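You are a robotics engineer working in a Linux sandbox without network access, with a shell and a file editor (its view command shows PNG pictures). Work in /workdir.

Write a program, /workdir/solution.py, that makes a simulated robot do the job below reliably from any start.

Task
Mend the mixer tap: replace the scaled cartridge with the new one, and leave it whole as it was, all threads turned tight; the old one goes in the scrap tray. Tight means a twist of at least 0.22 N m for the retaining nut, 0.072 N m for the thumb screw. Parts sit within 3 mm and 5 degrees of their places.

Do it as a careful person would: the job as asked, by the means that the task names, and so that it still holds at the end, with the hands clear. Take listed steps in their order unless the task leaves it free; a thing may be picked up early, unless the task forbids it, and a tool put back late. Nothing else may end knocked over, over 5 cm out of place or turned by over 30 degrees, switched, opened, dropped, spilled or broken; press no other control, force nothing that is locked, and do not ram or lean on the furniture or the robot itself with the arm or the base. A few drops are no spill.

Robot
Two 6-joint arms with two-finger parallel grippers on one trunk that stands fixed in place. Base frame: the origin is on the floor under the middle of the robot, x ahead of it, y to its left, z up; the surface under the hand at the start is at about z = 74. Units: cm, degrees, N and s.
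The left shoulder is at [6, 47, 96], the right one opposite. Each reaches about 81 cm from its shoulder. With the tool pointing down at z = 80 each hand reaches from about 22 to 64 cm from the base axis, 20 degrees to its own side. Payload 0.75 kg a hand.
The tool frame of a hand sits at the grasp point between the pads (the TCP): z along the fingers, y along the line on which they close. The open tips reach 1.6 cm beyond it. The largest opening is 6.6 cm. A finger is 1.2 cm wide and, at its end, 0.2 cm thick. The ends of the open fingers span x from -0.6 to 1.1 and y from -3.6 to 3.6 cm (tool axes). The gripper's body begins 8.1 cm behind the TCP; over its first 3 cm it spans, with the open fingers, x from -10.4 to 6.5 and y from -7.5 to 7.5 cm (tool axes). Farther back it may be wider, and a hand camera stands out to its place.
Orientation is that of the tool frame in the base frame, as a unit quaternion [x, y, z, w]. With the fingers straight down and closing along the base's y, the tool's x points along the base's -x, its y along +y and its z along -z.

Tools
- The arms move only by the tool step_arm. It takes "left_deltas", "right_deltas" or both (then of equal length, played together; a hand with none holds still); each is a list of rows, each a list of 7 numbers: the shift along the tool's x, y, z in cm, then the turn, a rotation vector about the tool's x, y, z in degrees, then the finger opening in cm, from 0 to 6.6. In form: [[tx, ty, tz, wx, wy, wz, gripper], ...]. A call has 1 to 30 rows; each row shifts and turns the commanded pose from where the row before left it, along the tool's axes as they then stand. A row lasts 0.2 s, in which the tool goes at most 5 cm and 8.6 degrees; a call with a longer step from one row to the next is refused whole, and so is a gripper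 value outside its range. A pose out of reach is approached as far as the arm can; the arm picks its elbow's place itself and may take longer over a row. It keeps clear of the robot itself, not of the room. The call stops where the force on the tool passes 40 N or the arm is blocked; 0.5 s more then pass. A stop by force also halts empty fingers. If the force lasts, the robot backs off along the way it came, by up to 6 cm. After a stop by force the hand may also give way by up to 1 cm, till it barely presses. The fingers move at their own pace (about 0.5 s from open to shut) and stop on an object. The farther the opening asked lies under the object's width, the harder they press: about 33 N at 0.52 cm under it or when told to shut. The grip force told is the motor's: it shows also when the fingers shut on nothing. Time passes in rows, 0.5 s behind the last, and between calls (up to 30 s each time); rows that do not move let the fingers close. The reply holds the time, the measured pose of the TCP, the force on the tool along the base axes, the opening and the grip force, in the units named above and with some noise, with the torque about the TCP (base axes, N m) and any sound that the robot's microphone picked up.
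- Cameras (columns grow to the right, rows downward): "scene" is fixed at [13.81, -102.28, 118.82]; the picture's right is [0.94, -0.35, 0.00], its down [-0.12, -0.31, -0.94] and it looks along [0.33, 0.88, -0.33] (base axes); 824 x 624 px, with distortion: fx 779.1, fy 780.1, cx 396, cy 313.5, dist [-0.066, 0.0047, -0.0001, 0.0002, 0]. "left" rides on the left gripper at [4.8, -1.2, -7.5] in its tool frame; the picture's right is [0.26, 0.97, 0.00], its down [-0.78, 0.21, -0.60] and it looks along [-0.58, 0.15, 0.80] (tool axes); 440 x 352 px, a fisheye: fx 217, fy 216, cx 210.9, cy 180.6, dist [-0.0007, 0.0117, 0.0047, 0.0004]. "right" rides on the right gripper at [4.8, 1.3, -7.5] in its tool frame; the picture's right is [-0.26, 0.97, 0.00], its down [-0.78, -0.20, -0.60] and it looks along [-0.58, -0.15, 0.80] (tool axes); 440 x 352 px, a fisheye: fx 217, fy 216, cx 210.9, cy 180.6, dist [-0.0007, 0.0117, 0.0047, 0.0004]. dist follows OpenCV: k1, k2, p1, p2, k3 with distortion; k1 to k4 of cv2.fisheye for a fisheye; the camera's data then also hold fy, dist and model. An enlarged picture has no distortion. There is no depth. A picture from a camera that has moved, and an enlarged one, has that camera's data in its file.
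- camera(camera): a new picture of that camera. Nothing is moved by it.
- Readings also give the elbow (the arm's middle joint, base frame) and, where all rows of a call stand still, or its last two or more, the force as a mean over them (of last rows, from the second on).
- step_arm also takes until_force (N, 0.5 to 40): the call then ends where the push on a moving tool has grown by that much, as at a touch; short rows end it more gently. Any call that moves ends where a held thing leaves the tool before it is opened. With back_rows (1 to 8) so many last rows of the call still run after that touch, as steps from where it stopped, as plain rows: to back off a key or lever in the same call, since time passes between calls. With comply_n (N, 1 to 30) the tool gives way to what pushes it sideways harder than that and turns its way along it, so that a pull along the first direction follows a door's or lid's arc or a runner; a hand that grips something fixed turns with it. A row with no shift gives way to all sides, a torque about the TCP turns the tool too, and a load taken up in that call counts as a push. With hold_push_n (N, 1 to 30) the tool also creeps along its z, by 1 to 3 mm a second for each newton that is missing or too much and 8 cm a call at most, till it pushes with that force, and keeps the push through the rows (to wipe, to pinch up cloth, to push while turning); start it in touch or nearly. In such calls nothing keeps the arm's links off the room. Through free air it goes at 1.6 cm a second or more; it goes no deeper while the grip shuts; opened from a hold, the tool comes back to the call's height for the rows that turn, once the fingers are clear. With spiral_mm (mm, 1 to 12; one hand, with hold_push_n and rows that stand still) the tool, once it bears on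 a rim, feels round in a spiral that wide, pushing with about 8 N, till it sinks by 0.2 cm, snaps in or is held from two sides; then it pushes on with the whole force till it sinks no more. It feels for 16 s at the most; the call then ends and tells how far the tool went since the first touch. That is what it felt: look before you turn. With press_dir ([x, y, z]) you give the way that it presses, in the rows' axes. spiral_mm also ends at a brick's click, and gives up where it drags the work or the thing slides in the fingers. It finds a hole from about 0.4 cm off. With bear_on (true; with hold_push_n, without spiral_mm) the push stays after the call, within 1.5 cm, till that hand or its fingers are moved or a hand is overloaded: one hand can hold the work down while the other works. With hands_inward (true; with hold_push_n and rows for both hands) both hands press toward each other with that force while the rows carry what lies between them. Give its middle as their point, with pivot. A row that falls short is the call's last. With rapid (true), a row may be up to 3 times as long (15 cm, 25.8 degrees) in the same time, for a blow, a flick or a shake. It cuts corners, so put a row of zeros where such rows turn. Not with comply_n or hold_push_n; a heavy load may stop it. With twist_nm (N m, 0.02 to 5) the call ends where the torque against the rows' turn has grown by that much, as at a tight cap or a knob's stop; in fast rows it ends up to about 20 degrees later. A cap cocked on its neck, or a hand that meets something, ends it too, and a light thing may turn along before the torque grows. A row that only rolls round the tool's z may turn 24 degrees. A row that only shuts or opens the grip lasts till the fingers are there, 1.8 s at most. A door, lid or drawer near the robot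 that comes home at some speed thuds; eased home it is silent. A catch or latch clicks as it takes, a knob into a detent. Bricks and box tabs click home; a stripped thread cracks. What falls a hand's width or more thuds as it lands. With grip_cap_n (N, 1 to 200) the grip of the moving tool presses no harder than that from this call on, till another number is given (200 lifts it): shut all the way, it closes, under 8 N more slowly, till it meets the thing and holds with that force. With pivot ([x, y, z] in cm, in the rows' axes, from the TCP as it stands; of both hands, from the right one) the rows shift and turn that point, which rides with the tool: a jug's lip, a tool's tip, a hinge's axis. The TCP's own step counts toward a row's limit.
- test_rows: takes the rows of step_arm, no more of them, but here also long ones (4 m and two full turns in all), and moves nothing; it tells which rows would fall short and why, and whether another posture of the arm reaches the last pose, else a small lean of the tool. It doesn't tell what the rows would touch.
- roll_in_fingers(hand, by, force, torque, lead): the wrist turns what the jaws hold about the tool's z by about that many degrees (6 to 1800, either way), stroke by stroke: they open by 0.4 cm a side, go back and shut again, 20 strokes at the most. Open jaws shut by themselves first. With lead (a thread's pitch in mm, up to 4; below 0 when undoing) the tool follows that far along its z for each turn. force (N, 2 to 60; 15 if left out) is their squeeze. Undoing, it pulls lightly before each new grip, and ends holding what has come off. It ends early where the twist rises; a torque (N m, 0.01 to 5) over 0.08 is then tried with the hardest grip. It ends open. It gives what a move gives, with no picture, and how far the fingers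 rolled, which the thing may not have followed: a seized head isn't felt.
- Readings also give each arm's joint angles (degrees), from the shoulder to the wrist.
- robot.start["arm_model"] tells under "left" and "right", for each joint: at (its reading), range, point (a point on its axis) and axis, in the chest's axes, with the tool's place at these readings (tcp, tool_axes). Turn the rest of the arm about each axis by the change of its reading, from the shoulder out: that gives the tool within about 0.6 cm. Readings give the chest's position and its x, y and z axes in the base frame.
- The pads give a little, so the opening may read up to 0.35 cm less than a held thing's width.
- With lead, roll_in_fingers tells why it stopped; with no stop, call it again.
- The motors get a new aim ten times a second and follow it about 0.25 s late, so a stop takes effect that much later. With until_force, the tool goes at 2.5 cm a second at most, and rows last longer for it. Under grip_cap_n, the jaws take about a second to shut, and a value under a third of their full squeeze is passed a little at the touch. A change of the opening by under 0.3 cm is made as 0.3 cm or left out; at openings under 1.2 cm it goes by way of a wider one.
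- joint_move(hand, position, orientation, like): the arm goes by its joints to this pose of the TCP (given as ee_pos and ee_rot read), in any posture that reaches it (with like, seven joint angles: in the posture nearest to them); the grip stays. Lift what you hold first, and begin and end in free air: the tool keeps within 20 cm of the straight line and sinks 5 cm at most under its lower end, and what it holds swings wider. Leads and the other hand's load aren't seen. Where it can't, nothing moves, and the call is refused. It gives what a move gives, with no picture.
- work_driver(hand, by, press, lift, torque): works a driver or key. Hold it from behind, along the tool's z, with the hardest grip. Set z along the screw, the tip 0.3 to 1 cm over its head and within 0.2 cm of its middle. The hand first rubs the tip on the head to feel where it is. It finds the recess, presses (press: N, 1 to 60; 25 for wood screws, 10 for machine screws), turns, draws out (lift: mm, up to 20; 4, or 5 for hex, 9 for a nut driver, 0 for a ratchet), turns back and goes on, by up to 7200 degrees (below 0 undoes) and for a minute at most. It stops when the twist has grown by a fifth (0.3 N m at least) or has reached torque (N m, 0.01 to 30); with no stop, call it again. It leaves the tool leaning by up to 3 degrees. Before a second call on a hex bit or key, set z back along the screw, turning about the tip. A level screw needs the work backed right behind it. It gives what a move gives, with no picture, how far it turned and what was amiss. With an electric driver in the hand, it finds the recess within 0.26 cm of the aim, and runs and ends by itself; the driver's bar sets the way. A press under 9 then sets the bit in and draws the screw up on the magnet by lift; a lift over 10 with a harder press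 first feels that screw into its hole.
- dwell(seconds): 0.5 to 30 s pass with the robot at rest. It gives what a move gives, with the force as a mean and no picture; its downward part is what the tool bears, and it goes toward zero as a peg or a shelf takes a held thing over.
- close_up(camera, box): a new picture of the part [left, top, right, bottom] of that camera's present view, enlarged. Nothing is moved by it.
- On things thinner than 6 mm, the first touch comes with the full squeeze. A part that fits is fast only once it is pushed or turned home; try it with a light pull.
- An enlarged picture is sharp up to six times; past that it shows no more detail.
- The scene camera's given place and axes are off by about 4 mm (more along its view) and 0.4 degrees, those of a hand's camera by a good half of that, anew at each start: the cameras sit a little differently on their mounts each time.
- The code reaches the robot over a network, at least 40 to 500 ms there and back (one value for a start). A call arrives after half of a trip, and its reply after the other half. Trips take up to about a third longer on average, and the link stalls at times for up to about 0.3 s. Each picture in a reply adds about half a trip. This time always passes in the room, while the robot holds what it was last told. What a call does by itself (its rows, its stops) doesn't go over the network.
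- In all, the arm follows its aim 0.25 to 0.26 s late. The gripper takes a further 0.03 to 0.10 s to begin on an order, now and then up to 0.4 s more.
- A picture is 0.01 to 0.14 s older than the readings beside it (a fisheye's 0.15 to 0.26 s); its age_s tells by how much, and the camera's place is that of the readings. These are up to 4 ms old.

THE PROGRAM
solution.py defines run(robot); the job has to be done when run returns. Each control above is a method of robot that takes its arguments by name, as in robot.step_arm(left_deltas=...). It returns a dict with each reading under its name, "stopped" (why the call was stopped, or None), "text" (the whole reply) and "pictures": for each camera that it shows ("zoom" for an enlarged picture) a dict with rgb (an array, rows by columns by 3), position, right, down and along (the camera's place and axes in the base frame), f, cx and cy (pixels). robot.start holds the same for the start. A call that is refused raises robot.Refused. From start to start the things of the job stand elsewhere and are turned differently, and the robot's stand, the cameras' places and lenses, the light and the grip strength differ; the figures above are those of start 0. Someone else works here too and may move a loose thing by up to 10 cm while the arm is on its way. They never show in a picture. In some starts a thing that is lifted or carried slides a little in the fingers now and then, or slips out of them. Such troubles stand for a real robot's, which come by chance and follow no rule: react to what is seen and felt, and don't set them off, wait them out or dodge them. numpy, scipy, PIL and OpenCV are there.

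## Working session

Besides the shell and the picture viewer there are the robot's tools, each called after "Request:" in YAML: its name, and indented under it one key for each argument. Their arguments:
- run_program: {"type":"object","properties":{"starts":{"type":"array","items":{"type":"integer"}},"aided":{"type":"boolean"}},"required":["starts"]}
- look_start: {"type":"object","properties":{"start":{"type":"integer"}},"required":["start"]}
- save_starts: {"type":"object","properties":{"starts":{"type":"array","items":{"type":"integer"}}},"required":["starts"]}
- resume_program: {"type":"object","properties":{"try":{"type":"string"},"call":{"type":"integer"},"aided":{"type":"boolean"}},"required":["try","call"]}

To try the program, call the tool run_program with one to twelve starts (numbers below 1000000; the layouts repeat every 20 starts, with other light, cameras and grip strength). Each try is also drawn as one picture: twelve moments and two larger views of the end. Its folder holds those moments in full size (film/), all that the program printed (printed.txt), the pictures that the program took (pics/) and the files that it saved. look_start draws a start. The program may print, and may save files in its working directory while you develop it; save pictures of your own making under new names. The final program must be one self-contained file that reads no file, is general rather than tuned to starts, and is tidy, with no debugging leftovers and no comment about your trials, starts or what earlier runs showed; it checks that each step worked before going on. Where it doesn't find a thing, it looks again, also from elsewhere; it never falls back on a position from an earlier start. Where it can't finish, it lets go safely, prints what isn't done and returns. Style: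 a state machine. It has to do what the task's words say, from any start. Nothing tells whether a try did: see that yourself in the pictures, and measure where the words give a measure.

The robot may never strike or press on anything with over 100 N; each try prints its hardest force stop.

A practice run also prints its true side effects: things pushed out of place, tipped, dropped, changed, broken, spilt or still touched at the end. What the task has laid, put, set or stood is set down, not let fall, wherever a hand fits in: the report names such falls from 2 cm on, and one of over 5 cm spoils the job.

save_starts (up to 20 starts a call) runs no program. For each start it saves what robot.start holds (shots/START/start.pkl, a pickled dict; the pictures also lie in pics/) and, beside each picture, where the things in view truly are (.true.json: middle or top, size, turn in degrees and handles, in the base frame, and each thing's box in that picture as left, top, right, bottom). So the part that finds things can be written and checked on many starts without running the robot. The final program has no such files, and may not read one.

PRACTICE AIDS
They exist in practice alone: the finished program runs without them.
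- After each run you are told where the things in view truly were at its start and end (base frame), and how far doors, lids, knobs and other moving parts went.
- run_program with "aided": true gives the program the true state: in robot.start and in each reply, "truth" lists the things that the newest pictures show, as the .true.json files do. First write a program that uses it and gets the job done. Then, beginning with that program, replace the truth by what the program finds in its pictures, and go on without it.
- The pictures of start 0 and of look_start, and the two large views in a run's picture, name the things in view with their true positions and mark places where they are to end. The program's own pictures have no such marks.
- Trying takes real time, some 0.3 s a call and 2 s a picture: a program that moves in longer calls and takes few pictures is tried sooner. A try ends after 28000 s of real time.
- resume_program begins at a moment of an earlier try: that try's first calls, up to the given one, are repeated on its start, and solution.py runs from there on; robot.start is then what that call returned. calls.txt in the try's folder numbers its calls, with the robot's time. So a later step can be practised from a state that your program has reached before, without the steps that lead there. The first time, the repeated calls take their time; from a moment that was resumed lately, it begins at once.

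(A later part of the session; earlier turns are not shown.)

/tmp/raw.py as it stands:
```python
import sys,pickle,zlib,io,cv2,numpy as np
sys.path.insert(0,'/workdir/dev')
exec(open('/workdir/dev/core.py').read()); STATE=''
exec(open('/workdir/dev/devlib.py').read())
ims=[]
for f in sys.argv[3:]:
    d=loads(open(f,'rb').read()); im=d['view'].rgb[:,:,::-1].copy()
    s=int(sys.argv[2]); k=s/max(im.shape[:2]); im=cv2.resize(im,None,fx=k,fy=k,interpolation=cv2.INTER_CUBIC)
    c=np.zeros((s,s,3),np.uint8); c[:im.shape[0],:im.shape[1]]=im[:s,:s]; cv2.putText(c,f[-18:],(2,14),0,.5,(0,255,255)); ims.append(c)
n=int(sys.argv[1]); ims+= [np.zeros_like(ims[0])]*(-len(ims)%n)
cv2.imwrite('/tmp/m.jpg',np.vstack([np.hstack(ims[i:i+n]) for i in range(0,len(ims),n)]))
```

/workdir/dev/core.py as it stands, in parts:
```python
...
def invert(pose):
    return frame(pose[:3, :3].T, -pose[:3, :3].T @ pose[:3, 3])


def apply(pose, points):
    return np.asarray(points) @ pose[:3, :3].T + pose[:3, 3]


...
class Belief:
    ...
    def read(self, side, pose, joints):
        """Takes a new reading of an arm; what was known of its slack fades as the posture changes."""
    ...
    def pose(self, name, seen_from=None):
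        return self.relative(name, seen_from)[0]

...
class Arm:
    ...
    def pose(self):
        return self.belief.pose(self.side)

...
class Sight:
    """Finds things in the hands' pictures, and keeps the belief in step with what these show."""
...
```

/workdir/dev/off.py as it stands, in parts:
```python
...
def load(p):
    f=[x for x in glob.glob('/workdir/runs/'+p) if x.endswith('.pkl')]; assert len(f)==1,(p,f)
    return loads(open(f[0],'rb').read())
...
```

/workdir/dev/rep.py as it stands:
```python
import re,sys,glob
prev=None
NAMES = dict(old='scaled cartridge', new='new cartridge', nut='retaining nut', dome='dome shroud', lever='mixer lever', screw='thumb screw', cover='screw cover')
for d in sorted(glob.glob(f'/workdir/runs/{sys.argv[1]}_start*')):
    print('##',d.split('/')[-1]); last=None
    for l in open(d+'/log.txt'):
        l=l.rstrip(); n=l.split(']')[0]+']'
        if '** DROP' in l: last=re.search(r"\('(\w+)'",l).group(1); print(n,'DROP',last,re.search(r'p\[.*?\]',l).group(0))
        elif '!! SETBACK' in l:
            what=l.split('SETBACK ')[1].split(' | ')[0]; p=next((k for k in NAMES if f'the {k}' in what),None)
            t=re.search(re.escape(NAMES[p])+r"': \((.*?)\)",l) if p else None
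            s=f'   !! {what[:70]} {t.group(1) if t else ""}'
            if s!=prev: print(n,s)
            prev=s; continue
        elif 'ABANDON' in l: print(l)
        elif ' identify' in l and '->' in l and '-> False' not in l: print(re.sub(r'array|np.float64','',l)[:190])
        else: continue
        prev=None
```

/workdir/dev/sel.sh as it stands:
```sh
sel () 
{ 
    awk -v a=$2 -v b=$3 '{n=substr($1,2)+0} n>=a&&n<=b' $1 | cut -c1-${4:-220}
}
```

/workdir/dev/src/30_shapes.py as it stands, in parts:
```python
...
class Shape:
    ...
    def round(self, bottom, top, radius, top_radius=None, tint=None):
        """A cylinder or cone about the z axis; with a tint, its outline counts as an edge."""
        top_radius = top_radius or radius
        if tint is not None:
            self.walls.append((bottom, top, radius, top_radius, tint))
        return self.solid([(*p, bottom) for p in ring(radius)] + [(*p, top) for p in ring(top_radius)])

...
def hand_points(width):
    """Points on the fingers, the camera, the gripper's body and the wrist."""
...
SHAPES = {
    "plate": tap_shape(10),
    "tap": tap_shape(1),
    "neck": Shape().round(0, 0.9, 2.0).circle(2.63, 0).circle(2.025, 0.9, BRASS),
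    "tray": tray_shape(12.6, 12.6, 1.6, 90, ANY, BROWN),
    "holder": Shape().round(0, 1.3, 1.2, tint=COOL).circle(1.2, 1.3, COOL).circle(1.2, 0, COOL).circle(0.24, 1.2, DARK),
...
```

```bash
cd /workdir/runs; grep -h "choose_grip" 028_*/log.txt 029_*/log.txt 030_*/log.txt 031_*/log.txt 2>/dev/null | awk '{for(i=1;i<=NF;i++) if($i=="room") r=$(i+1); print r, $0}' | sort -n | grep -v -E "right (cover|dome|nut|screw|lever|old) -?[0-9.]+ -> \([^)]*, 0\) wt [-0-9]+ room -[0-9]" | head -60 | cut -c1-170; ls 028_start100 | head; sed -n 1,10p 028_start100/printed.txt
```

```text
-0.1 [123 269s]   choose_grip right screw on its side -25.34 -> (np.float64(-25.33871093053888), 0) wt -44 room -0.1
-0.1 [125 275s]   choose_grip right screw on its side -25.34 -> (np.float64(-25.4472103107492), 0) wt -44 room -0.1
-0.1 [48 135s]   choose_grip right new on its side -251.16 -> (np.float64(-251.16180993950013), 48) wt 89 room -0.1
-0.1 [51 144s]   choose_grip right new on its side -251.16 -> (np.float64(-251.4689627542817), 48) wt 89 room -0.1
0.1 [128 315s]   choose_grip right screw on its head -238.85 -> (np.float64(-238.85100471679488), 48) wt 91 room 0.1
0.1 [130 320s]   choose_grip right screw on its head -238.85 -> (np.float64(-238.86683671568207), 48) wt 91 room 0.1
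0.1 [48 154s]   choose_grip right new on its side -36.42 -> (np.float64(-36.418939944464874), 48) wt -73 room 0.1
0.1 [51 164s]   choose_grip right new on its side -36.42 -> (np.float64(-36.53169399696412), 48) wt -73 room 0.1
0.1 [65 193s]   choose_grip right new on its side -36.53 -> (np.float64(-36.569025485776656), 48) wt -73 room 0.1
0.1 [77 214s]   choose_grip right new on its side -36.6 -> (np.float64(-36.60103096257948), 48) wt -74 room 0.1
0.1 [79 221s]   choose_grip right new on its side -36.6 -> (np.float64(-36.62918358086157), 48) wt -74 room 0.1
0.1 [91 242s]   choose_grip right new on its side -36.67 -> (np.float64(-36.67455502087278), 48) wt -74 room 0.1
0.1 [93 249s]   choose_grip right new on its side -36.67 -> (np.float64(-36.69708576241429), 48) wt -74 room 0.1
0.2 [63 186s]   choose_grip right new on its side -36.53 -> (np.float64(-36.52916513840126), 48) wt -73 room 0.2
0.3 [100 306s]   choose_grip right cover -71.39 -> (np.float64(-71.38999226754899), 0) wt -126 room 0.3
0.3 [103 314s]   choose_grip right cover -71.39 -> (np.float64(-71.38999226754899), 0) wt -126 room 0.3
0.3 [105 261s]   choose_grip right cover -24.85 -> (np.float64(-24.847509889873436), 0) wt -68 room 0.3
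0.3 [130 359s]   choose_grip right screw -99.28 -> (np.float64(-99.27991366348655), 0) wt -154 room 0.3
0.3 [133 299s]   choose_grip right screw -110.97 -> (np.float64(-110.97086296923558), 0) wt -154 room 0.3
0.3 [133 366s]   choose_grip right screw -99.28 -> (np.float64(-99.27991366348655), 0) wt -154 room 0.3
0.3 [136 305s]   choose_grip right screw -110.97 -> (np.float64(-110.97086296923558), 0) wt -154 room 0.3
0.3 [22 50s]   choose_grip right cover -62.8 -> (np.float64(-62.797707340087356), 0) wt -107 room 0.3
0.3 [22 52s]   choose_grip right cover -51.3 -> (np.float64(-51.2964933573995), 0) wt -100 room 0.3
0.3 [22 52s]   choose_grip right cover -51.39 -> (np.float64(-51.39131082763441), 0) wt -100 room 0.3
0.3 [22 52s]   choose_grip right cover -56.66 -> (np.float64(-56.66297012708594), 0) wt -101 room 0.3
0.3 [22 52s]   choose_grip right cover -85.16 -> (np.float64(-85.16072892771149), 0) wt -131 room 0.3
0.3 [22 54s]   choose_grip right cover -10.2 -> (np.float64(-10.203044302190435), 0) wt -53 room 0.3
0.3 [22 54s]   choose_grip right cover -68.73 -> (np.float64(-68.7251078846952), 0) wt -114 room 0.3
0.3 [22 56s]   choose_grip right cover -10.61 -> (np.float64(-10.614457590824003), 0) wt -53 room 0.3
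0.3 [25 60s]   choose_grip right cover -62.8 -> (np.float64(-62.797707340087356), 0) wt -107 room 0.3
0.3 [25 61s]   choose_grip right cover -51.3 -> (np.float64(-51.2964933573995), 0) wt -100 room 0.3
0.3 [25 62s]   choose_grip right cover -85.16 -> (np.float64(-85.16072892771149), 0) wt -131 room 0.3
0.3 [25 63s]   choose_grip right cover -51.39 -> (np.float64(-51.39131082763441), 0) wt -100 room 0.3
0.3 [25 63s]   choose_grip right cover -56.66 -> (np.float64(-56.66297012708594), 0) wt -101 room 0.3
0.3 [25 65s]   choose_grip right cover -10.2 -> (np.float64(-10.203044302190435), 0) wt -53 room 0.3
0.3 [25 66s]   choose_grip right cover -68.73 -> (np.float64(-68.7251078846952), 0) wt -114 room 0.3
0.3 [25 68s]   choose_grip right cover -10.61 -> (np.float64(-10.614457590824003), 0) wt -53 room 0.3
0.3 [25 70s]   choose_grip right cover -66.44 -> (np.float64(-66.43581577404282), 0) wt -110 room 0.3
0.3 [25 75s]   choose_grip right cover -50.31 -> (np.float64(-50.307797182539844), 0) wt -96 room 0.3
0.3 [29 73s]   choose_grip right cover -45.88 -> (np.float64(-45.88004983522069), 0) wt -105 room 0.3
0.3 [32 84s]   choose_grip right cover -45.88 -> (np.float64(-45.88004983522069), 0) wt -105 room 0.3
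0.3 [48 94s]   choose_grip right screw -105.04 -> (np.float64(-105.04431882803465), 0) wt -154 room 0.3
0.3 [49 100s]   choose_grip right screw -111.27 -> (np.float64(-111.26724766483935), 0) wt -154 room 0.3
0.3 [49 139s]   choose_grip right cover -11.56 -> (np.float64(-11.558010063034573), 0) wt -56 room 0.3
0.3 [49 91s]   choose_grip right screw -109.48 -> (np.float64(-109.47903161232563), 0) wt -154 room 0.3
0.3 [49 93s]   choose_grip right screw -107.13 -> (np.float64(-107.12726436391539), 0) wt -154 room 0.3
0.3 [49 94s]   choose_grip right screw -108.04 -> (np.float64(-108.03705045978245), 0) wt -154 room 0.3
0.3 [50 92s]   choose_grip right screw -105.2 -> (np.float64(-105.20297689036799), 0) wt -154 room 0.3
0.3 [50 98s]   choose_grip right screw -111.05 -> (np.float64(-111.05496845805884), 0) wt -154 room 0.3
0.3 [51 100s]   choose_grip right screw -105.04 -> (np.float64(-105.04431882803465), 0) wt -154 room 0.3
0.3 [52 100s]   choose_grip right screw -108.04 -> (np.float64(-108.03705045978245), 0) wt -154 room 0.3
0.3 [52 106s]   choose_grip right screw -111.27 -> (np.float64(-111.26724766483935), 0) wt -154 room 0.3
0.3 [52 117s]   choose_grip right screw -110.84 -> (np.float64(-110.83638048465946), 0) wt -154 room 0.3
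0.3 [52 135s]   choose_grip right screw -108.31 -> (np.float64(-108.3117701569102), 0) wt -154 room 0.3
0.3 [52 144s]   choose_grip right cover -11.56 -> (np.float64(-11.558010063034573), 0) wt -56 room 0.3
0.3 [53 104s]   choose_grip right screw -111.05 -> (np.float64(-111.05496845805884), 0) wt -154 room 0.3
0.3 [53 115s]   choose_grip right screw -110.92 -> (np.float64(-110.92345789219794), 0) wt -154 room 0.3
0.3 [53 97s]   choose_grip right screw -105.2 -> (np.float64(-105.20297689036799), 0) wt -154 room 0.3
0.3 [53 98s]   choose_grip right screw -109.86 -> (np.float64(-109.86373853150896), 0) wt -154 room 0.3
0.3 [56 103s]   choose_grip right screw -109.86 -> (np.float64(-109.86373853150896), 0) wt -154 room 0.3
calls.txt
film
film.png
pics
printed.txt
solution.py
take_off: the nut left the fingers
retrieve: the nut was not found
retrieve: the nut was not found
retrieve: the nut was not found
retrieve: the nut was not found
retrieve: the nut was not found
retrieve: the nut was not found
retrieve: the nut was not found
retrieve: the nut was not found
retrieve: the nut was not found
```

```bash
cd /workdir/dev; python3 rep.py 031 | cut -c1-200 | head -150
```

```text
## 031_start61
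[99 181s] DROP screw p[ 43.46 -24.06  96.51]
[99 181s]    !! the screw left the fingers [44.3, -22.9, 75.4], -8.0, 56
[118 248s]   identify right screw -> ('screw aslant', ([ 44.42, -22.57,  74.77]), -84, 54) {'centre': [44.3, -22.9, 75.4], 'yaw': -8.0, 'tilt': 56}
[119 270s]    !! the hand has no room round the screw aslant [44.3, -22.9, 75.4], -8.0, 56
[128 280s] !! ABANDON screw
[142 307s] DROP lever p[ 41.02 -46.77  94.9 ]
[142 307s]    !! the lever left the fingers [27.6, -33.3, 75.6], -123.0, 90
[165 403s]   identify right lever -> ('lever on end', ([ 73.54, -48.18,  74.33]), 14, 75) {'centre': [27.6, -33.3, 75.6], 'yaw': -123.0, 'tilt': 90}
[169 429s]    !! the lever on end is not where it was [27.6, -33.3, 75.6], -123.0, 90
[193 505s]   identify right lever -> ('lever on end', ([ 74.85, -37.46,  73.73]), 34, 80) {'centre': [27.6, -33.3, 75.6], 'yaw': -123.0, 'tilt': 90}
[197 528s]    !! the lever on end is not where it was [27.6, -33.3, 75.6], -123.0, 90
[240 757s]    !! the lever was not found [27.6, -33.3, 75.6], -123.0, 90
[278 865s] !! ABANDON lever
[292 888s] DROP dome p[ 40.97 -38.76  94.53]
[292 888s]    !! the dome left the fingers [41.7, -35.2, 75.4], -133.0, 0
[305 910s]   identify right dome -> ('dome', ([ 41.47, -34.72,  74.  ]), -161, 2) {'centre': [41.7, -35.2, 75.4], 'yaw': -133.0, 'tilt': 0}
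[349 983s] DROP nut p[ 41.08 -22.97  94.73]
[349 983s]    !! the nut left the fingers [40.1, -30.2, 76.4], -7.0, 90
[375 1060s]    !! the nut was not found [40.1, -30.2, 76.4], -7.0, 90
[523 1440s] !! ABANDON nut
[538 1464s] DROP old p[34.21 -8.45 95.74]
[538 1464s]    !! the old left the fingers [28.1, -2.0, 75.8], 147.0, 90
[560 1540s]    !! the old was not found [28.1, -2.0, 75.8], 147.0, 90
[683 1976s] !! ABANDON old
## 031_start62
[45 89s]    !! the cover does not come off [39.5, 0.0, 92.2], 47.0, 1
[137 235s] DROP screw p[ 46.38 -16.33  96.49]
[137 235s]    !! the screw left the fingers [46.7, -18.6, 74.9], 93.0, 180
[153 272s]   identify right screw -> ('screw on its head', ([ 47.55, -18.78,  74.05]), -146, 178) {'centre': [46.7, -18.6, 74.9], 'yaw': 93.0, 'tilt': 180}
[188 365s]   identify right screw -> ('screw on its side', ([ 38.46, -37.61,  74.41]), -7, 93) {'centre': [38.0, -37.9, 75.2], 'yaw': 175.0, 'tilt': 90}
[353 561s]    !! the screw does not go on [52.9, -31.3, 75.9], 155.0, 0
[381 619s]   identify right screw -> ('screw on its tip', ([ 38.25, -37.67,  74.44]), -164, 3) {'centre': [37.7, -37.6, 75.3], 'yaw': 122.0, 'tilt': 0}
[431 702s] DROP lever p[ 41.68 -19.    95.13]
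[431 702s]    !! the lever left the fingers [35.6, -12.2, 75.5], -118.0, 0
[443 731s]   identify right lever -> ('lever', ([ 39.33, -14.04,  73.99]), -118, 1) {'centre': [35.6, -12.2, 75.5], 'yaw': -118.0, 'tilt': 0}
[460 768s] DROP dome p[ 41.52 -16.59  94.68]
[460 768s]    !! the dome left the fingers [46.2, -5.7, 76.1], 27.0, 180
[483 824s]    !! the dome was not found [46.2, -5.7, 76.1], 27.0, 180
[615 1109s] !! ABANDON dome
[661 1187s] DROP nut p[ 41.34 -14.89  94.74]
[661 1187s]    !! the nut left the fingers [45.9, -11.7, 74.8], -150.0, 180
[673 1210s]   identify right nut -> ('nut', ([ 46.51, -11.34,  73.92]), -140, 9) {'centre': [45.9, -11.7, 74.8], 'yaw': -150.0, 'tilt': 180}
[688 1242s] DROP old p[31.66 -5.28 95.78]
[688 1242s]    !! the old left the fingers [33.5, -4.0, 78.1], -117.0, 0
[702 1282s]    !! the old was not found [33.5, -4.0, 78.1], -117.0, 0
[716 1321s]   identify left old -> ('old', ([32.84, -4.88, 74.43]), 148, 1) {'centre': [33.5, -4.0, 78.1], 'yaw': -117.0, 'tilt': 0}
## 031_start63
[105 215s] DROP screw p[ 47.57 -27.74  96.46]
[105 215s]    !! the screw left the fingers [47.2, -23.4, 74.9], 152.0, 180
[127 299s]   identify right screw -> ('screw on its head', ([ 46.72, -22.72,  74.03]), -149, 177) {'centre': [47.2, -23.4, 74.9], 'yaw': 152.0, 'tilt': 180}
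[165 414s]   identify right screw -> ('screw on its side', ([ 40.09, -42.72,  74.57]), -157, 85) {'centre': [40.3, -42.7, 75.2], 'yaw': -156.0, 'tilt': 90}
[227 534s] DROP lever p[ 44.35 -45.48  94.98]
[227 534s]    !! the lever left the fingers [43.3, -37.1, 75.9], -174.0, 0
[245 593s]   identify right lever -> ('lever on its back', ([ 43.07, -39.22,  74.62]), 5, 161) {'centre': [43.3, -37.1, 75.9], 'yaw': -174.0, 'tilt': 0}
[249 615s]    !! the lever on its back is not where it was [43.3, -37.1, 75.9], -174.0, 0
[264 655s]   identify right lever -> ('lever', ([ 43.4 , -39.7 ,  74.49]), -173, 4) {'centre': [43.3, -37.1, 75.9], 'yaw': -174.0, 'tilt': 0}
[280 695s] DROP dome p[ 44.43 -42.96  94.67]
[280 695s]    !! the dome left the fingers [44.3, -39.2, 78.0], -173.0, 1
[307 764s]    !! the dome was not found [44.3, -39.2, 78.0], -173.0, 1
[455 1132s] !! ABANDON dome
[497 1214s] DROP nut p[ 43.49 -31.25  95.02]
[497 1214s]    !! the nut left the fingers [36.0, -28.2, 74.8], -115.0, 180
[517 1268s]   identify right nut -> ('nut', ([ 35.81, -27.85,  73.57]), -148, 7) {'centre': [36.0, -28.2, 74.8], 'yaw': -115.0, 'tilt': 180}
[532 1301s] DROP old p[33.88  3.28 88.37]
[532 1301s]    !! the old left the fingers [35.3, 9.2, 75.8], -148.0, 90
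[557 1380s]    !! the old was not found [35.3, 9.2, 75.8], -148.0, 90
[576 1465s]   identify left old -> ('old on its side', ([34.17, 10.92, 73.94]), 34, 89) {'centre': [35.3, 9.2, 75.8], 'yaw': -148.0, 'tilt': 90}
## 031_start66
[134 222s] DROP lever p[ 38.99 -32.45  95.13]
[134 222s]    !! the lever left the fingers [38.5, -23.7, 75.5], -155.0, 0
[147 257s]   identify right lever -> ('lever', ([ 39.7 , -25.06,  74.36]), -152, 3) {'centre': [38.5, -23.7, 75.5], 'yaw': -155.0, 'tilt': 0}
[163 302s] DROP dome p[ 38.9  -26.96  94.72]
[163 302s]    !! the dome left the fingers [39.5, -24.2, 77.7], -156.0, 3
[191 370s]    !! the dome was not found [39.5, -24.2, 77.7], -156.0, 3
[341 708s] !! ABANDON dome
[386 780s] DROP nut p[ 38.46 -19.83  95.  ]
[386 780s]    !! the nut left the fingers [52.9, -18.0, 74.8], 75.0, 180
[434 953s]    !! the nut was not found [52.9, -18.0, 74.8], 75.0, 180
[450 990s]   identify right nut -> ('nut', ([ 52.21, -16.18,  73.77]), -146, 6) {'centre': [52.9, -18.0, 74.8], 'yaw': 75.0, 'tilt': 180}
[467 1030s] DROP old p[29.21  7.54 95.9 ]
[467 1030s]    !! the old left the fingers [34.4, 6.0, 75.8], 123.0, 90
[487 1094s]   identify left old -> ('old on its side', ([35.14,  6.37, 74.11]), -55, 88) {'centre': [34.4, 6.0, 75.8], 'yaw': 123.0, 'tilt': 90}
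## 031_start69
[37 115s] DROP new p[ 40.07 -20.08 102.74]
[37 115s]    !! the new left the fingers [36.8, -25.2, 75.8], -126.0, 90
[47 141s]   identify right new -> ('new on its side', ([ 35.87, -25.26,  74.07]), 54, 86) {'centre': [36.8, -25.2, 75.8], 'yaw': -126.0, 'tilt': 90}
[55 173s]    !! the fingers do not get round the new on its side [36.8, -25.2, 75.8], -126.0, 90
[105 270s] !! ABANDON new
[123 305s] DROP cover p[ 41.82 -34.45  95.68]
[123 305s]    !! the cover left the fingers [45.1, -38.5, 75.1], 42.0, 180
[137 335s]   identify right cover -> ('cover', ([ 44.89, -39.62,  74.6 ]), -169, 1) {'centre': [45.1, -38.5, 75.1], 'yaw': 42.0, 'tilt': 180}
[226 514s] DROP lever p[ 43.32 -44.02  92.04]
[226 514s]    !! the lever left the fingers [42.8, -37.7, 75.9], -166.0, 0
[242 560s]   identify right lever -> ('lever', ([ 43.38, -41.9 ,  74.36]), -167, 5) {'centre': [42.8, -37.7, 75.9], 'yaw': -166.0, 'tilt': 0}
[310 718s] DROP nut p[ 39.64 -22.99  94.73]
[310 718s]    !! the nut left the fingers [42.7, -24.9, 74.8], -14.0, 180
[323 747s]   identify right nut -> ('nut', ([ 42.71, -25.61,  74.1 ]), -150, 10) {'centre': [42.7, -24.9, 74.8], 'yaw': -14.0, 'tilt': 180}
[338 787s] DROP old p[35.48 -4.07 95.8 ]
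[338 787s]    !! the old left the fingers [35.5, -7.4, 85.6], -163.0, 82
[367 948s]    !! the old was not found [35.5, -7.4, 85.6], -163.0, 82
[512 1593s] !! ABANDON old
## 031_start71
[36 85s] DROP cover p[ 43.1  -44.61  95.85]
[36 85s]    !! the cover left the fingers [43.0, -41.0, 75.1], -154.0, 0
[51 112s]   identify right cover -> ('cover', ([ 43.15, -41.38,  74.24]), -171, 1) {'centre': [43.0, -41.0, 75.1], 'yaw': -154.0, 'tilt': 0}
[103 210s] DROP screw p[ 45.41 -30.26  96.42]
[103 210s]    !! the screw left the fingers [40.0, -35.5, 74.8], 65.0, 90
[122 252s]   identify right screw -> ('screw on its side', ([ 39.7 , -35.44,  74.22]), 65, 94) {'centre': [40.0, -35.5, 74.8], 'yaw': 65.0, 'tilt': 90}
[138 299s]    !! the tray is not where it was 
[166 397s]    !! the new was not found [51.2, -72.0, 1.8], 65.0, 90
[232 673s]    !! the left arm was stopped: stopped in row 2 (right hand): the held thin 
[236 680s]    !! the screw on its side left the fingers [-18.6, -93.4, 0.8], -16.0, 90
[243 690s] !! ABANDON new
[266 784s]    !! the screw was not found [-18.6, -93.4, 0.8], -16.0, 90
[450 1404s] !! ABANDON screw
[459 1426s]   identify right cover -> ('cover', ([ 20.24, -62.46,  74.5 ]), 133, 2) {'centre': [20.7, -62.1, 75.1], 'yaw': -72.0, 'tilt': 0}
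[476 1460s] DROP lever p[ 33.11 -44.68  94.66]
[476 1460s]    !! the lever left the fingers [32.4, -36.2, 75.1], -147.0, 23
[490 1491s]   identify right lever -> ('lever', ([ 34.67, -39.26,  74.45]), -146, 19) {'centre': [32.4, -36.2, 75.1], 'yaw': -147.0, 'tilt': 23}
[507 1534s] DROP dome p[ 33.9  -44.26  94.46]
[507 1534s]    !! the dome left the fingers [21.0, -55.0, 75.7], -156.0, 180
[544 1635s]    !! the dome was not found [21.0, -55.0, 75.7], -156.0, 180
[648 1843s] !! ABANDON dome
[717 1974s] DROP old p[33.56 -3.67 93.06]
[717 1974s]    !! the old left the fingers [40.6, -7.1, 75.8], -56.0, 90
[733 2011s]   identify left old -> ('old on its side', ([41.77, -6.26, 74.12]), -57, 92) {'centre': [40.6, -7.1, 75.8], 'yaw': -56.0, 'tilt': 90}
## 031_start72
[36 82s] DROP cover p[ 36.73 -37.46  95.87]
[36 82s]    !! the cover left the fingers [37.3, -27.4, 75.2], 97.0, 90
[55 134s]   identify right cover -> ('cover', ([ 37.28, -27.3 ,  73.93]), -148, 7) {'centre': [37.3, -27.4, 75.2], 'yaw': 97.0, 'tilt': 90}
[107 222s] DROP screw p[ 37.09 -21.88  96.66]
[107 222s]    !! the screw left the fingers [56.3, -20.5, 74.8], -178.0, 90
[136 359s]   identify right screw -> ('screw on its side', ([ 55.96, -19.62,  74.17]), 3, 90) {'centre': [56.3, -20.5, 74.8], 'yaw': -178.0, 'tilt': 90}
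[175 456s]   identify right screw -> ('screw on its side', ([ 34.17, -50.83,  74.36]), -18, 93) {'centre': [34.3, -51.5, 75.2], 'yaw': 163.0, 'tilt': 90}
[314 622s]    !! the screw does not go on [44.0, -35.4, 76.5], 70.0, 1
[340 679s]   identify right screw -> ('screw on its tip', ([ 35.95, -50.37,  74.41]), 174, 3) {'centre': [36.1, -50.5, 75.3], 'yaw': -134.0, 'tilt': 0}
[401 765s] DROP lever p[ 36.79 -37.21  95.  ]
[401 765s]    !! the lever left the fingers [36.0, -28.5, 75.5], -165.0, 16
[415 796s]   identify right lever -> ('lever', ([ 36.69, -32.02,  74.36]), -165, 12) {'centre': [36.0, -28.5, 75.5], 'yaw': -165.0, 'tilt': 16}
[483 920s] DROP nut p[ 35.99 -30.51  94.96]
[483 920s]    !! the nut left the fingers [35.1, -24.5, 76.2], -77.0, 17
[504 965s]   identify right nut -> ('nut', ([ 34.74, -24.59,  75.48]), -143, 17) {'centre': [35.1, -24.5, 76.2], 'yaw': -77.0, 'tilt': 17}
[521 999s] DROP old p[33.5   3.33 95.49]
[521 999s]    !! the old left the fingers [43.8, 9.2, 75.8], 72.0, 90
[544 1062s]    !! the old was not found [43.8, 9.2, 75.8], 72.0, 90
[593 1263s]   identify left old -> ('old on its side', ([45.17,  8.32, 74.11]), -109, 88) {'centre': [43.8, 9.2, 75.8], 'yaw': 72.0, 'tilt': 90}
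## 031_start73
[39 113s] DROP new p[ 38.43  -1.33 102.52]
[39 113s]    !! the new left the fingers [38.5, -13.8, 75.8], 41.0, 90
```

```bash
cd /workdir/dev; python3 rep.py 031 | cut -c1-200 | sed -n '150,260p'; . ./sel.sh; sel ../runs/031_start69/log.txt 46 66 200; grep -h "choose_grip right new " ../runs/03*/log.txt ../runs/02[0-7]*/log.txt 2>/dev/null | grep -v side | awk '{print $NF}' | sort -n | uniq -c | head
```

```text
[39 113s]    !! the new left the fingers [38.5, -13.8, 75.8], 41.0, 90
[53 162s]   identify right new -> ('new on its side', ([ 39.44, -14.26,  73.65]), -139, 92) {'centre': [38.5, -13.8, 75.8], 'yaw': 41.0, 'tilt': 90}
[85 252s]    !! the new is not where it was [42.5, -33.7, 77.7], 74.0, 0
[99 291s]   identify right new -> ('new', ([ 42.59, -33.39,  74.38]), -106, 0) {'centre': [42.5, -33.7, 77.7], 'yaw': 74.0, 'tilt': 0}
[185 466s] DROP screw p[ 43.99 -14.32  96.  ]
[185 466s]    !! the screw left the fingers [45.9, -9.5, 74.9], 35.0, 180
[201 509s]   identify right screw -> ('screw on its tip', ([45.92, -9.06, 73.19]), -137, 5) {'centre': [45.9, -9.5, 74.9], 'yaw': 35.0, 'tilt': 180}
[257 616s] DROP lever p[ 42.03 -21.7   94.88]
[257 616s]    !! the lever left the fingers [40.4, -13.8, 75.5], -170.0, 0
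[269 651s]   identify right lever -> ('lever', ([ 40.79, -16.81,  74.05]), -170, 6) {'centre': [40.4, -13.8, 75.5], 'yaw': -170.0, 'tilt': 0}
[288 698s] DROP dome p[ 41.95 -21.89  94.83]
[288 698s]    !! the dome left the fingers [41.1, -17.8, 76.3], -165.0, 25
[316 772s]    !! the dome was not found [41.1, -17.8, 76.3], -165.0, 25
[465 1159s] !! ABANDON dome
[544 1310s] DROP old p[27.6  -7.05 96.06]
[544 1310s]    !! the old left the fingers [31.7, -5.2, 78.1], -153.0, 0
[555 1338s]    !! the old was not found [31.7, -5.2, 78.1], -153.0, 0
[569 1379s]   identify left old -> ('old', ([32.81, -4.51, 74.4 ]), 74, 2) {'centre': [31.7, -5.2, 78.1], 'yaw': -153.0, 'tilt': 0}
## 031_start74
[3 9s]    !! the tap was not made out 
[48 107s] DROP cover p[ 39.73 -29.61  94.48]
[48 107s]    !! the cover left the fingers [39.6, -28.6, 75.1], -175.0, 0
[64 135s]   identify right cover -> ('cover', ([ 39.38, -28.68,  74.44]), -151, 7) {'centre': [39.6, -28.6, 75.1], 'yaw': -175.0, 'tilt': 0}
[124 234s] DROP screw p[ 42.54 -13.21  96.15]
[124 234s]    !! the screw left the fingers [41.8, -13.4, 74.9], 111.0, 180
[139 270s]   identify right screw -> ('screw on its tip', ([ 41.83, -13.04,  73.21]), -137, 3) {'centre': [41.8, -13.4, 74.9], 'yaw': 111.0, 'tilt': 180}
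[188 354s]    !! the lever left the fingers [32.1, 4.2, 88.3], -141.0, 62
[255 755s]    !! the lever was not found [31.1, 15.7, 75.5], -71.0, 0
[392 1462s]   identify right lever -> ('lever on end', ([17.19,  9.05, 74.5 ]), 93, 75) {'centre': [31.1, 15.7, 75.5], 'yaw': -71.0, 'tilt': 0}
[396 1489s]    !! the lever on end is not where it was [31.1, 15.7, 75.5], -71.0, 0
[434 1679s]    !! the lever was not found [31.1, 15.7, 75.5], -71.0, 0
[442 1695s] !! ABANDON lever
[458 1719s] DROP dome p[ 39.83 -29.48  92.26]
[458 1719s]    !! the dome left the fingers [38.9, -25.7, 75.7], -179.0, 0
[475 1747s]   identify right dome -> ('dome', ([ 39.13, -25.47,  74.26]), -147, 2) {'centre': [38.9, -25.7, 75.7], 'yaw': -179.0, 'tilt': 0}
[529 1835s] DROP nut p[35.86 -7.47 94.76]
[529 1835s]    !! the nut left the fingers [35.7, -6.8, 75.6], -10.0, 0
[545 1863s]   identify right nut -> ('nut', ([35.73, -6.51, 74.8 ]), -126, 0) {'centre': [35.7, -6.8, 75.6], 'yaw': -10.0, 'tilt': 0}
[560 1895s] DROP old p[27.56 -8.16 88.63]
[560 1895s]    !! the old left the fingers [24.8, -14.2, 77.3], -156.0, 0
[577 1933s]   identify left old -> ('old', ([ 23.8 , -14.55,  73.9 ]), 125, 0) {'centre': [24.8, -14.2, 77.3], 'yaw': -156.0, 'tilt': 0}
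## 031_start75
[38 101s] DROP new p[ 42.73 -36.77 103.25]
[38 101s]    !! the new left the fingers [43.1, -38.1, 77.7], -65.0, 0
[48 127s]   identify right new -> ('new', ([ 43.53, -38.1 ,  74.44]), 115, 0) {'centre': [43.1, -38.1, 77.7], 'yaw': -65.0, 'tilt': 0}
[162 327s] DROP lever p[ 40.48 -43.72  94.8 ]
[162 327s]    !! the lever left the fingers [38.1, -37.0, 75.9], -160.0, 0
[177 365s]   identify right lever -> ('lever', ([ 39.65, -40.22,  74.48]), -160, 4) {'centre': [38.1, -37.0, 75.9], 'yaw': -160.0, 'tilt': 0}
[195 413s] DROP dome p[ 39.62 -39.21  94.74]
[195 413s]    !! the dome left the fingers [38.3, -32.4, 76.4], -163.0, 27
[208 439s]   identify right dome -> ('dome', ([ 38.65, -33.25,  74.75]), -159, 26) {'centre': [38.3, -32.4, 76.4], 'yaw': -163.0, 'tilt': 27}
[246 519s] DROP nut p[ 37.66 -29.69  94.63]
[246 519s]    !! the nut left the fingers [36.9, -28.1, 75.3], 16.0, 14
[259 545s]   identify right nut -> ('nut', ([ 37.57, -28.23,  74.59]), -150, 14) {'centre': [36.9, -28.1, 75.3], 'yaw': 16.0, 'tilt': 14}
[274 580s] DROP old p[34.15 -7.6  95.57]
[274 580s]    !! the old left the fingers [38.9, -7.3, 75.7], 8.0, 90
[298 677s]    !! the old was not found [38.9, -7.3, 75.7], 8.0, 90
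[335 808s]   identify right old -> ('old on its side', ([39.26, -6.43, 74.  ]), 8, 90) {'centre': [38.9, -7.3, 75.7], 'yaw': 8.0, 'tilt': 90}
[383 909s]    !! the old on its side left the fingers [41.5, -11.2, 76.0], 162.0, 86
[406 995s]    !! the old was not found [41.5, -11.2, 76.0], 162.0, 86
[508 1420s] !! ABANDON old
## 031_start76
[38 99s] DROP cover p[ 37.49 -25.8   95.66]
[38 99s]    !! the cover left the fingers [38.0, -20.5, 75.5], -131.0, 0
[51 128s]   identify right cover -> ('cover', ([ 37.81, -21.59,  74.63]), -141, 1) {'centre': [38.0, -20.5, 75.5], 'yaw': -131.0, 'tilt': 0}
[105 241s] DROP screw p[ 41.26 -23.06  96.15]
[105 241s]    !! the screw left the fingers [41.6, -21.9, 74.8], -128.0, 90
[120 285s]   identify right screw -> ('screw on its side', ([ 41.94, -23.36,  74.02]), -130, 84) {'centre': [41.6, -21.9, 74.8], 'yaw': -128.0, 'tilt': 90}
[175 411s] DROP lever p[ 37.72 -28.49  94.92]
[175 411s]    !! the lever left the fingers [30.7, -28.3, 75.5], -20.0, 0
[189 451s]   identify right lever -> ('lever', ([ 31.6 , -26.21,  74.07]), -21, 2) {'centre': [30.7, -28.3, 75.5], 'yaw': -20.0, 'tilt': 0}
[205 501s] DROP dome p[ 38.01 -22.71  94.74]
[205 501s]    !! the dome left the fingers [38.2, -14.5, 89.6], -150.0, 43
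[235 588s]    !! the dome was not found [38.2, -14.5, 89.6], -150.0, 43
[402 1029s] !! ABANDON dome
[418 1062s]    !! the fingers shut to 4.99 cm, which is not the nut [38.1, -13.1, 87.3], -136.0, 0
[443 1110s]    !! the fingers shut to 5.25 cm, which is not the nut [38.1, -13.1, 87.4], -3.0, 0
[466 1150s]    !! the fingers shut to 4.99 cm, which is not the nut [38.1, -13.1, 87.4], 64.0, 0
[494 1198s] DROP nut p[ 38.11 -19.16  94.4 ]
[494 1198s]    !! the nut left the fingers [38.1, -13.1, 87.5], -140.0, 0
## 031_start77
[42 105s] DROP new p[ 40.69 -15.17 102.94]
[42 105s]    !! the new left the fingers [50.4, -20.0, 75.8], -148.0, 90
[52 125s]   identify right new -> ('new on its side', ([ 50.87, -21.39,  73.85]), -148, 91) {'centre': [50.4, -20.0, 75.8], 'yaw': -148.0, 'tilt': 90}
[87 206s]    !! the new is not where it was [38.7, -36.7, 77.7], -13.0, 0
[101 240s]   identify right new -> ('new', ([ 38.26, -37.31,  74.33]), 166, 0) {'centre': [38.7, -36.7, 77.7], 'yaw': -13.0, 'tilt': 0}
[182 381s] DROP screw p[ 45.01 -22.99  96.49]
[182 381s]    !! the screw left the fingers [47.8, -24.7, 74.8], -133.0, 90
[198 422s]   identify right screw -> ('screw on its side', ([ 47.92, -25.7 ,  74.17]), -134, 85) {'centre': [47.8, -24.7, 74.8], 'yaw': -133.0, 'tilt': 90}
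[249 520s] DROP lever p[ 45.21 -42.45  92.12]
[249 520s]    !! the lever left the fingers [45.7, -39.4, 75.9], -179.0, 0
[265 555s]   identify right lever -> ('lever', ([ 45.24, -43.32,  74.03]), -179, 1) {'centre': [45.7, -39.4, 75.9], 'yaw': -179.0, 'tilt': 0}
[335 675s] DROP nut p[ 41.52 -21.25  94.78]
[335 675s]    !! the nut left the fingers [44.4, -25.2, 75.3], -13.0, 167
[352 705s]   identify right nut -> ('nut', ([ 43.95, -25.48,  74.34]), -151, 13) {'centre': [44.4, -25.2, 75.3], 'yaw': -13.0, 'tilt': 167}
[368 741s] DROP old p[33.51  1.23 83.57]
[368 741s]    !! the old left the fingers [40.5, 9.0, 75.8], 121.0, 90
[388 780s]   identify left old -> ('old on its side', ([41.61, 10.16, 74.29]), -59, 90) {'centre': [40.5, 9.0, 75.8], 'yaw': 121.0, 'tilt': 90}
[47 141s]    fit new on its side OK n 160 share 0.68 0.68 sur 0.8 [ 0.06  0.24 -0.09  3.57  0.18 -1.76]
[47 141s]    fit new on its side OK n 158 share 0.70 0.68 sur 2.2 [-0.1  -0.15  0.02  0.2  -0.14 -0.77]
[47 141s]    fit new on its side OK n 161 share 0.52 0.38 sur 4.8 [-0.54  0.44  1.21 16.07 -1.8  13.59]
[47 141s]    fit new on its side FAIL n 159 share 0.13 0.27 sur 2.6 [ 0.52  0.26 -0.35  0.07 -0.    5.21]
[47 141s]    fit new on its side OK n 156 share 0.48 0.53 sur 3.2 [-0.7   0.4  -0.35 -2.1  -1.7  16.44]
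[47 141s]    fit new on its side FAIL n 131 share 0.49 0.50 sur 1.3 [ 0.13  0.16 -0.15 -0.18  0.1   0.11]
[47 141s]    fit new on its side FAIL n 162 share 0.46 0.45 sur 3.9 [ -0.69  -0.31  -0.06 -15.29  -2.15  12.99]
[47 141s]    fit new on its side FAIL n 158 share 0.36 0.35 sur 2.9 [-1.29  0.38  0.01  6.33 -3.85  7.  ]
[47 141s]    fit new FAIL n 315 share 0.23 0.19 sur 1.1 [ 0.15 -0.37  0.3  -2.61  1.48  1.15]
[47 141s]    fit new FAIL n 333 share 0.20 0.21 sur 1.6 [-0.23  0.57  0.14  7.12  0.77 -2.19]
[47 141s]    fit new FAIL n 311 share 0.23 0.23 sur 2.4 [-1.1   0.69 -0.19  2.6   1.16 -3.31]
[47 141s]    fit new FAIL n 296 share 0.24 0.25 sur 2.5 [-0.31 -0.15  0.78 -0.35 -9.73 -1.36]
[47 141s]    fit new FAIL n 307 share 0.23 0.17 sur 2.7 [ 1.09  0.6   0.48  7.83 -0.22 -0.98]
[47 141s]    fit new FAIL n 336 share 0.29 0.26 sur 2.1 [ 0.44 -0.47 -0.56 -1.77  7.34 -1.24]
[47 141s]    fit new FAIL n 315 share 0.23 0.23 sur 2.6 [-0.27 -1.16  0.65  0.5  -3.58 -2.55]
[47 141s]    fit new FAIL n 335 share 0.21 0.22 sur 3.6 [-1.37 -1.48 -0.3   4.28  6.22 -0.89]
[47 141s]   identify right new -> ('new on its side', array([ 35.87, -25.26,  74.07]), 54, 86) {'centre': [36.8, -25.2, 75.8], 'yaw': -126.0, 'tilt': 90}
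[48 154s] == STATE resume ['old', 'nut', 'dome', 'lever', 'screw', 'cover'] 125 MB 16:56:56
[48 154s] == STATE stand_up ['old', 'nut', 'dome', 'lever', 'screw', 'cover'] 125 MB 16:56:56
[48 154s] approach right new on its side -36.42
[48 154s]   choose_grip right new on its side -36.42 -> (np.float64(-36.418939944464874), 48) wt -73 room 0.1
[51 164s]    fit new on its side OK n 154 share 0.79 0.82 sur 1.5 [ 0.11 -0.09 -0.01 -2.43 -0.03 -1.23]
[51 164s]    truth new on its side [36.8, -25.2, 75.8] [73.1, 78.4] yaw -126.0 tilt 90 | belief [ 35.88 -25.27  74.07] yaw 53 tilt 3.3
[51 164s]   choose_grip right new on its side -36.42 -> (np.float64(-36.53169399696412), 48) wt -73 room 0.1
[52 167s]   ** right p[ 35.31 -24.17  81.5 ] F[-2.3 -2.5  2.4] Tz 0.33 q6 151.8 w 3.91 0.0 stopped in row 2 (right hand): the force on the tool passed its limit at 41 N (the readings are from after th
[53 167s]    fit new on its side OK n 155 share 0.86 0.89 sur 1.6 [-0.05  0.05  0.02 -0.35 -0.34 -0.03]
[53 167s]    truth new on its side [36.8, -25.2, 75.8] [73.1, 78.4] yaw -126.0 tilt 90 | belief [ 35.89 -25.28  74.06] yaw 53 tilt 3.3
[55 173s]   ** right p[ 35.4  -24.84  77.79] F[-1.6  0.7  2.1] Tz 0.09 q6 151.9 w 3.84 0.0 stopped in row 3 (right hand): the force on the tool passed its limit at 41 N (the readings are from after th
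[55 173s]   settle 1.6 -> False [ 0.01  0.09  1.24 -2.48 -1.38  0.97] elbow 117
[55 173s] !! SETBACK the fingers do not get round the new on its side | truth {'mixer body': ([37.4, -11.9, 80.7], -160.0, 0), 'new cartridge': ([36.8, -25.2, 75.8], -126.0, 90), 'mixer lever': ([36.9
[55 173s] == STATE recover ['old', 'nut', 'dome', 'lever', 'screw', 'cover'] 125 MB 16:57:23
[61 182s]   creep 0.6 10 -> True p[ 35.42 -25.    78.48] F[ 2.3  3.8 -6.6] Tz 0.04 q6 151.4 w 5.46 0.1  
[63 186s] == STATE resume ['old', 'nut', 'dome', 'lever', 'screw', 'cover'] 125 MB 16:57:36
[63 186s] == STATE stand_up ['old', 'nut', 'dome', 'lever', 'screw', 'cover'] 125 MB 16:57:36
[63 186s] approach right new on its side -36.53
[63 186s]   choose_grip right new on its side -36.53 -> (np.float64(-36.52916513840126), 48) wt -73 room 0.2
[65 193s]    fit new on its side OK n 152 share 0.82 0.82 sur 1.2 [-0.02 -0.07  0.02 -1.75  0.23 -0.71]
[65 193s]    truth new on its side [36.8, -25.2, 75.8] [73.1, 78.4] yaw -126.0 tilt 90 | belief [ 35.89 -25.28  74.06] yaw 53 tilt 3.2
[65 193s]   choose_grip right new on its side -36.53 -> (np.float64(-36.569025485776656), 48) wt -73 room 0.1
     14 4.0
```

```bash
cd /workdir/dev; ls ../runs/031_start69 | sed -n '1,400p' | grep -E "^0(4[6-9]|5[0-9]|6[0-6])_" ; cat mont.py; cat raw.py
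```

```text
047_new on its side.jpg
051_new on its side.jpg
053_new on its side.jpg
065_new on its side.jpg
import sys,cv2,numpy as np
out,cols,size=sys.argv[1],int(sys.argv[2]),int(sys.argv[3])
ims=[]
for f in sys.argv[4:]:
    im=cv2.imread(f); k=size/max(im.shape[:2]); im=cv2.resize(im,None,fx=k,fy=k,interpolation=cv2.INTER_AREA if k<1 else cv2.INTER_CUBIC)
    cv2.putText(im,f.split('/')[-1][:-4],(3,14),0,0.5,(0,255,255),1)
    ims.append(im)
H=max(i.shape[0] for i in ims);W=max(i.shape[1] for i in ims)
ims=[cv2.copyMakeBorder(i,0,H-i.shape[0],0,W-i.shape[1],0) for i in ims]
while len(ims)%cols: ims.append(ims[0]*0)
cv2.imwrite(out,np.vstack([np.hstack(ims[i:i+cols]) for i in range(0,len(ims),cols)]),[1,92])
# raw.py out cols size part run/ n n n ... : raw pictures with the true centre marked
exec(open('off.py').read())
NAMES = dict(old='scaled cartridge', new='new cartridge', nut='retaining nut', dome='dome shroud', lever='mixer lever', screw='thumb screw', cover='screw cover')
ims=[]
for a in sys.argv[4:]:
    if a in NAMES: part=a; continue
    if 'start' in a: run=a; continue
    lo,_,hi=a.partition('-')
    for n in range(int(lo),int(hi or lo)+1):
        if not os.path.exists(f'/workdir/runs/{run}/{n:03d}.pkl'): continue
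        d=load(f'{run}/{n:03d}.pkl'); v=d['view']; im=np.ascontiguousarray(v.rgb[:,:,::-1])
        t=d['truth'][NAMES[part]]; px=v.project(apply(invert(d['belief'].pose(d['side']+' eye')),np.array(t['centre'])))
        cv2.circle(im,tuple(int(x) for x in np.clip(px,0,440)),3,(0,255,0),-1); cv2.putText(im,f'{run[9:]}/{n}',(5,22),0,.7,(0,255,255),2); ims.append(im)
grid(ims,int(sys.argv[2]),sys.argv[1],int(sys.argv[3]))
```

```bash
cd /workdir/runs/031_start69; ls film | head -20; python3 ../../dev/mont.py /tmp/m.jpg 3 520 "047_new on its side.jpg" "053_new on its side.jpg" film/$(ls film | sed -n 2p) ; python3 - <<'E'
import os
os.chdir('/workdir/dev')
exec(open('off.py').read())
D=load('031_start69/053.pkl'); B=D['belief']; s=Sight(B); s.things=set(D['things'])
P=B.pose('right'); print(P)
pts=hand_points(3.9)
for n in s.things:
    d=[(apply(invert(B.pose(n))@P,pts)@pl[:,:3].T+pl[:,3]).max(1) for pl in SHAPES[n].solids]; d=np.min(d,0); i=d.argmin(); print(n,d[i].round(2),pts[i],B.pose(n)[:3,3])
E
```

```text
00_0s.png
01_49s.png
02_114s.png
03_174s.png
04_249s.png
05_346s.png
06_535s.png
07_760s.png
08_948s.png
09_1134s.png
10_1409s.png
11_1594s.png
[[ -0.45   0.65   0.61  35.27]
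 [  0.52   0.75  -0.4  -24.18]
 [ -0.72   0.14  -0.68  81.55]
 [  0.     0.     0.     1.  ]]
tray 4.81 [ 0.87 -2.2   1.6 ] [ 43.35 -43.88  74.  ]
cover 2.01 [-1.95  7.5  -8.1 ] [ 38.53 -14.7   91.48]
nut 1.37 [-1.95  7.5  -8.1 ] [ 38.51 -14.68  86.5 ]
holder 17.97 [-0.15  2.2   1.6 ] [ 52.26 -35.76  74.4 ]
scrap 22.21 [  3.18   3.18 -24.  ] [37.81 26.22 74.  ]
lever 0.9 [-1.95  7.5  -8.1 ] [ 38.49 -14.65  89.19]
screw 2.14 [-1.95  7.5  -8.1 ] [ 38.51 -14.68  91.5 ]
tap 1.23 [ 0.87  7.5  -8.1 ] [ 38.51 -14.68  74.  ]
old 1.59 [ 0.87  7.5  -8.1 ] [ 38.51 -14.68  84.4 ]
neck 1.74 [ 0.87  7.5  -8.1 ] [ 38.51 -14.68  86.4 ]
dome 0.65 [ 0.87  7.5  -8.1 ] [ 38.51 -14.68  86.4 ]
new on its side 2.17 [ 0.87 -1.95  1.6 ] [ 35.88 -25.27  74.07]
```

View /tmp/m.jpg

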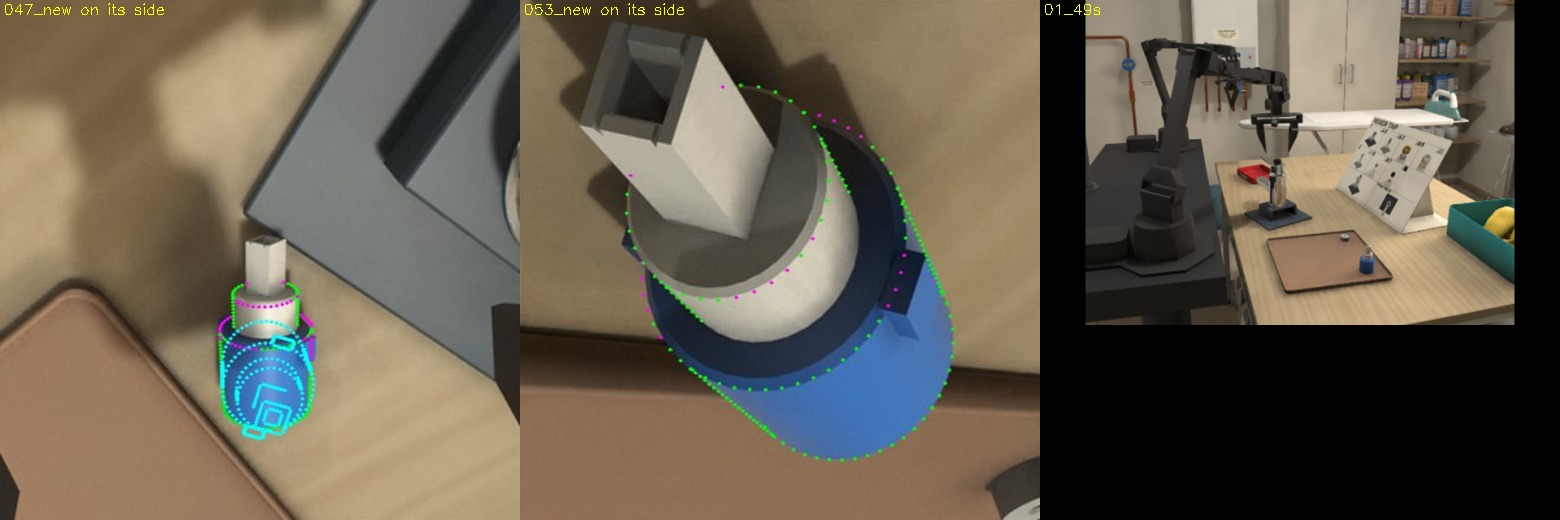

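```bash
cd /workdir/runs; for f in 0*/log.txt; do awk -v f=$f '/== STATE/{st=$5} /DROP/{d=1} /SETBACK.*left the fingers/{ if(!d) {s=$0; sub(/\| truth.*/,"",s); print f, st, s}; d=0}' $f; done; grep -l "left the fingers" 0*/printed.txt | grep -v -E "^03[01]|^029" | while read f; do echo $f $(grep "left the fingers" $f | head -3); done; ls -d 0*_start* | cut -c1-3 | uniq -c | tr '\n' ' '
```

```text
019_start2/log.txt put_aside [146 280s] !! SETBACK the lever left the fingers 
019_start9/log.txt put_aside [161 304s] !! SETBACK the dome left the fingers 
026_start2/log.txt fit [536 927s] !! SETBACK the lever left the fingers 
027_start51/log.txt  [37 111s] !! SETBACK the new left the fingers 
030_start69/log.txt put_aside [64 176s] !! SETBACK the new left the fingers 
031_start71/log.txt retrieve [236 680s] !! SETBACK the screw on its side left the fingers 
031_start74/log.txt take_off [188 354s] !! SETBACK the lever left the fingers 
031_start75/log.txt scrap [383 909s] !! SETBACK the old on its side left the fingers 
016_start0/printed.txt EXC at 380 Setback('the nut left the fingers')
016_start4/printed.txt EXC at 375 Setback('the nut left the fingers')
019_start2/printed.txt put_aside: the lever left the fingers
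019_start9/printed.txt put_aside: the dome left the fingers
026_start2/printed.txt fit: the lever left the fingers
027_start50/printed.txt EXC at 150 Setback('the lever left the fingers')
027_start51/printed.txt EXC at 37 Setback('the new left the fingers')
028_start100/printed.txt take_off: the nut left the fingers
028_start105/printed.txt fit: the new left the fingers
028_start109/printed.txt fit: the lever left the fingers
      1 002       1 003       1 004       1 005       1 006       1 007       1 008       1 009       1 010       1 011       1 012       1 013       1 014       1 015       2 016       1 017       1 018      12 019      12 020       2 021       1 022       1 023       4 024       8 025      12 026      12 027      12 028       8 029      12 030      12 031 
```

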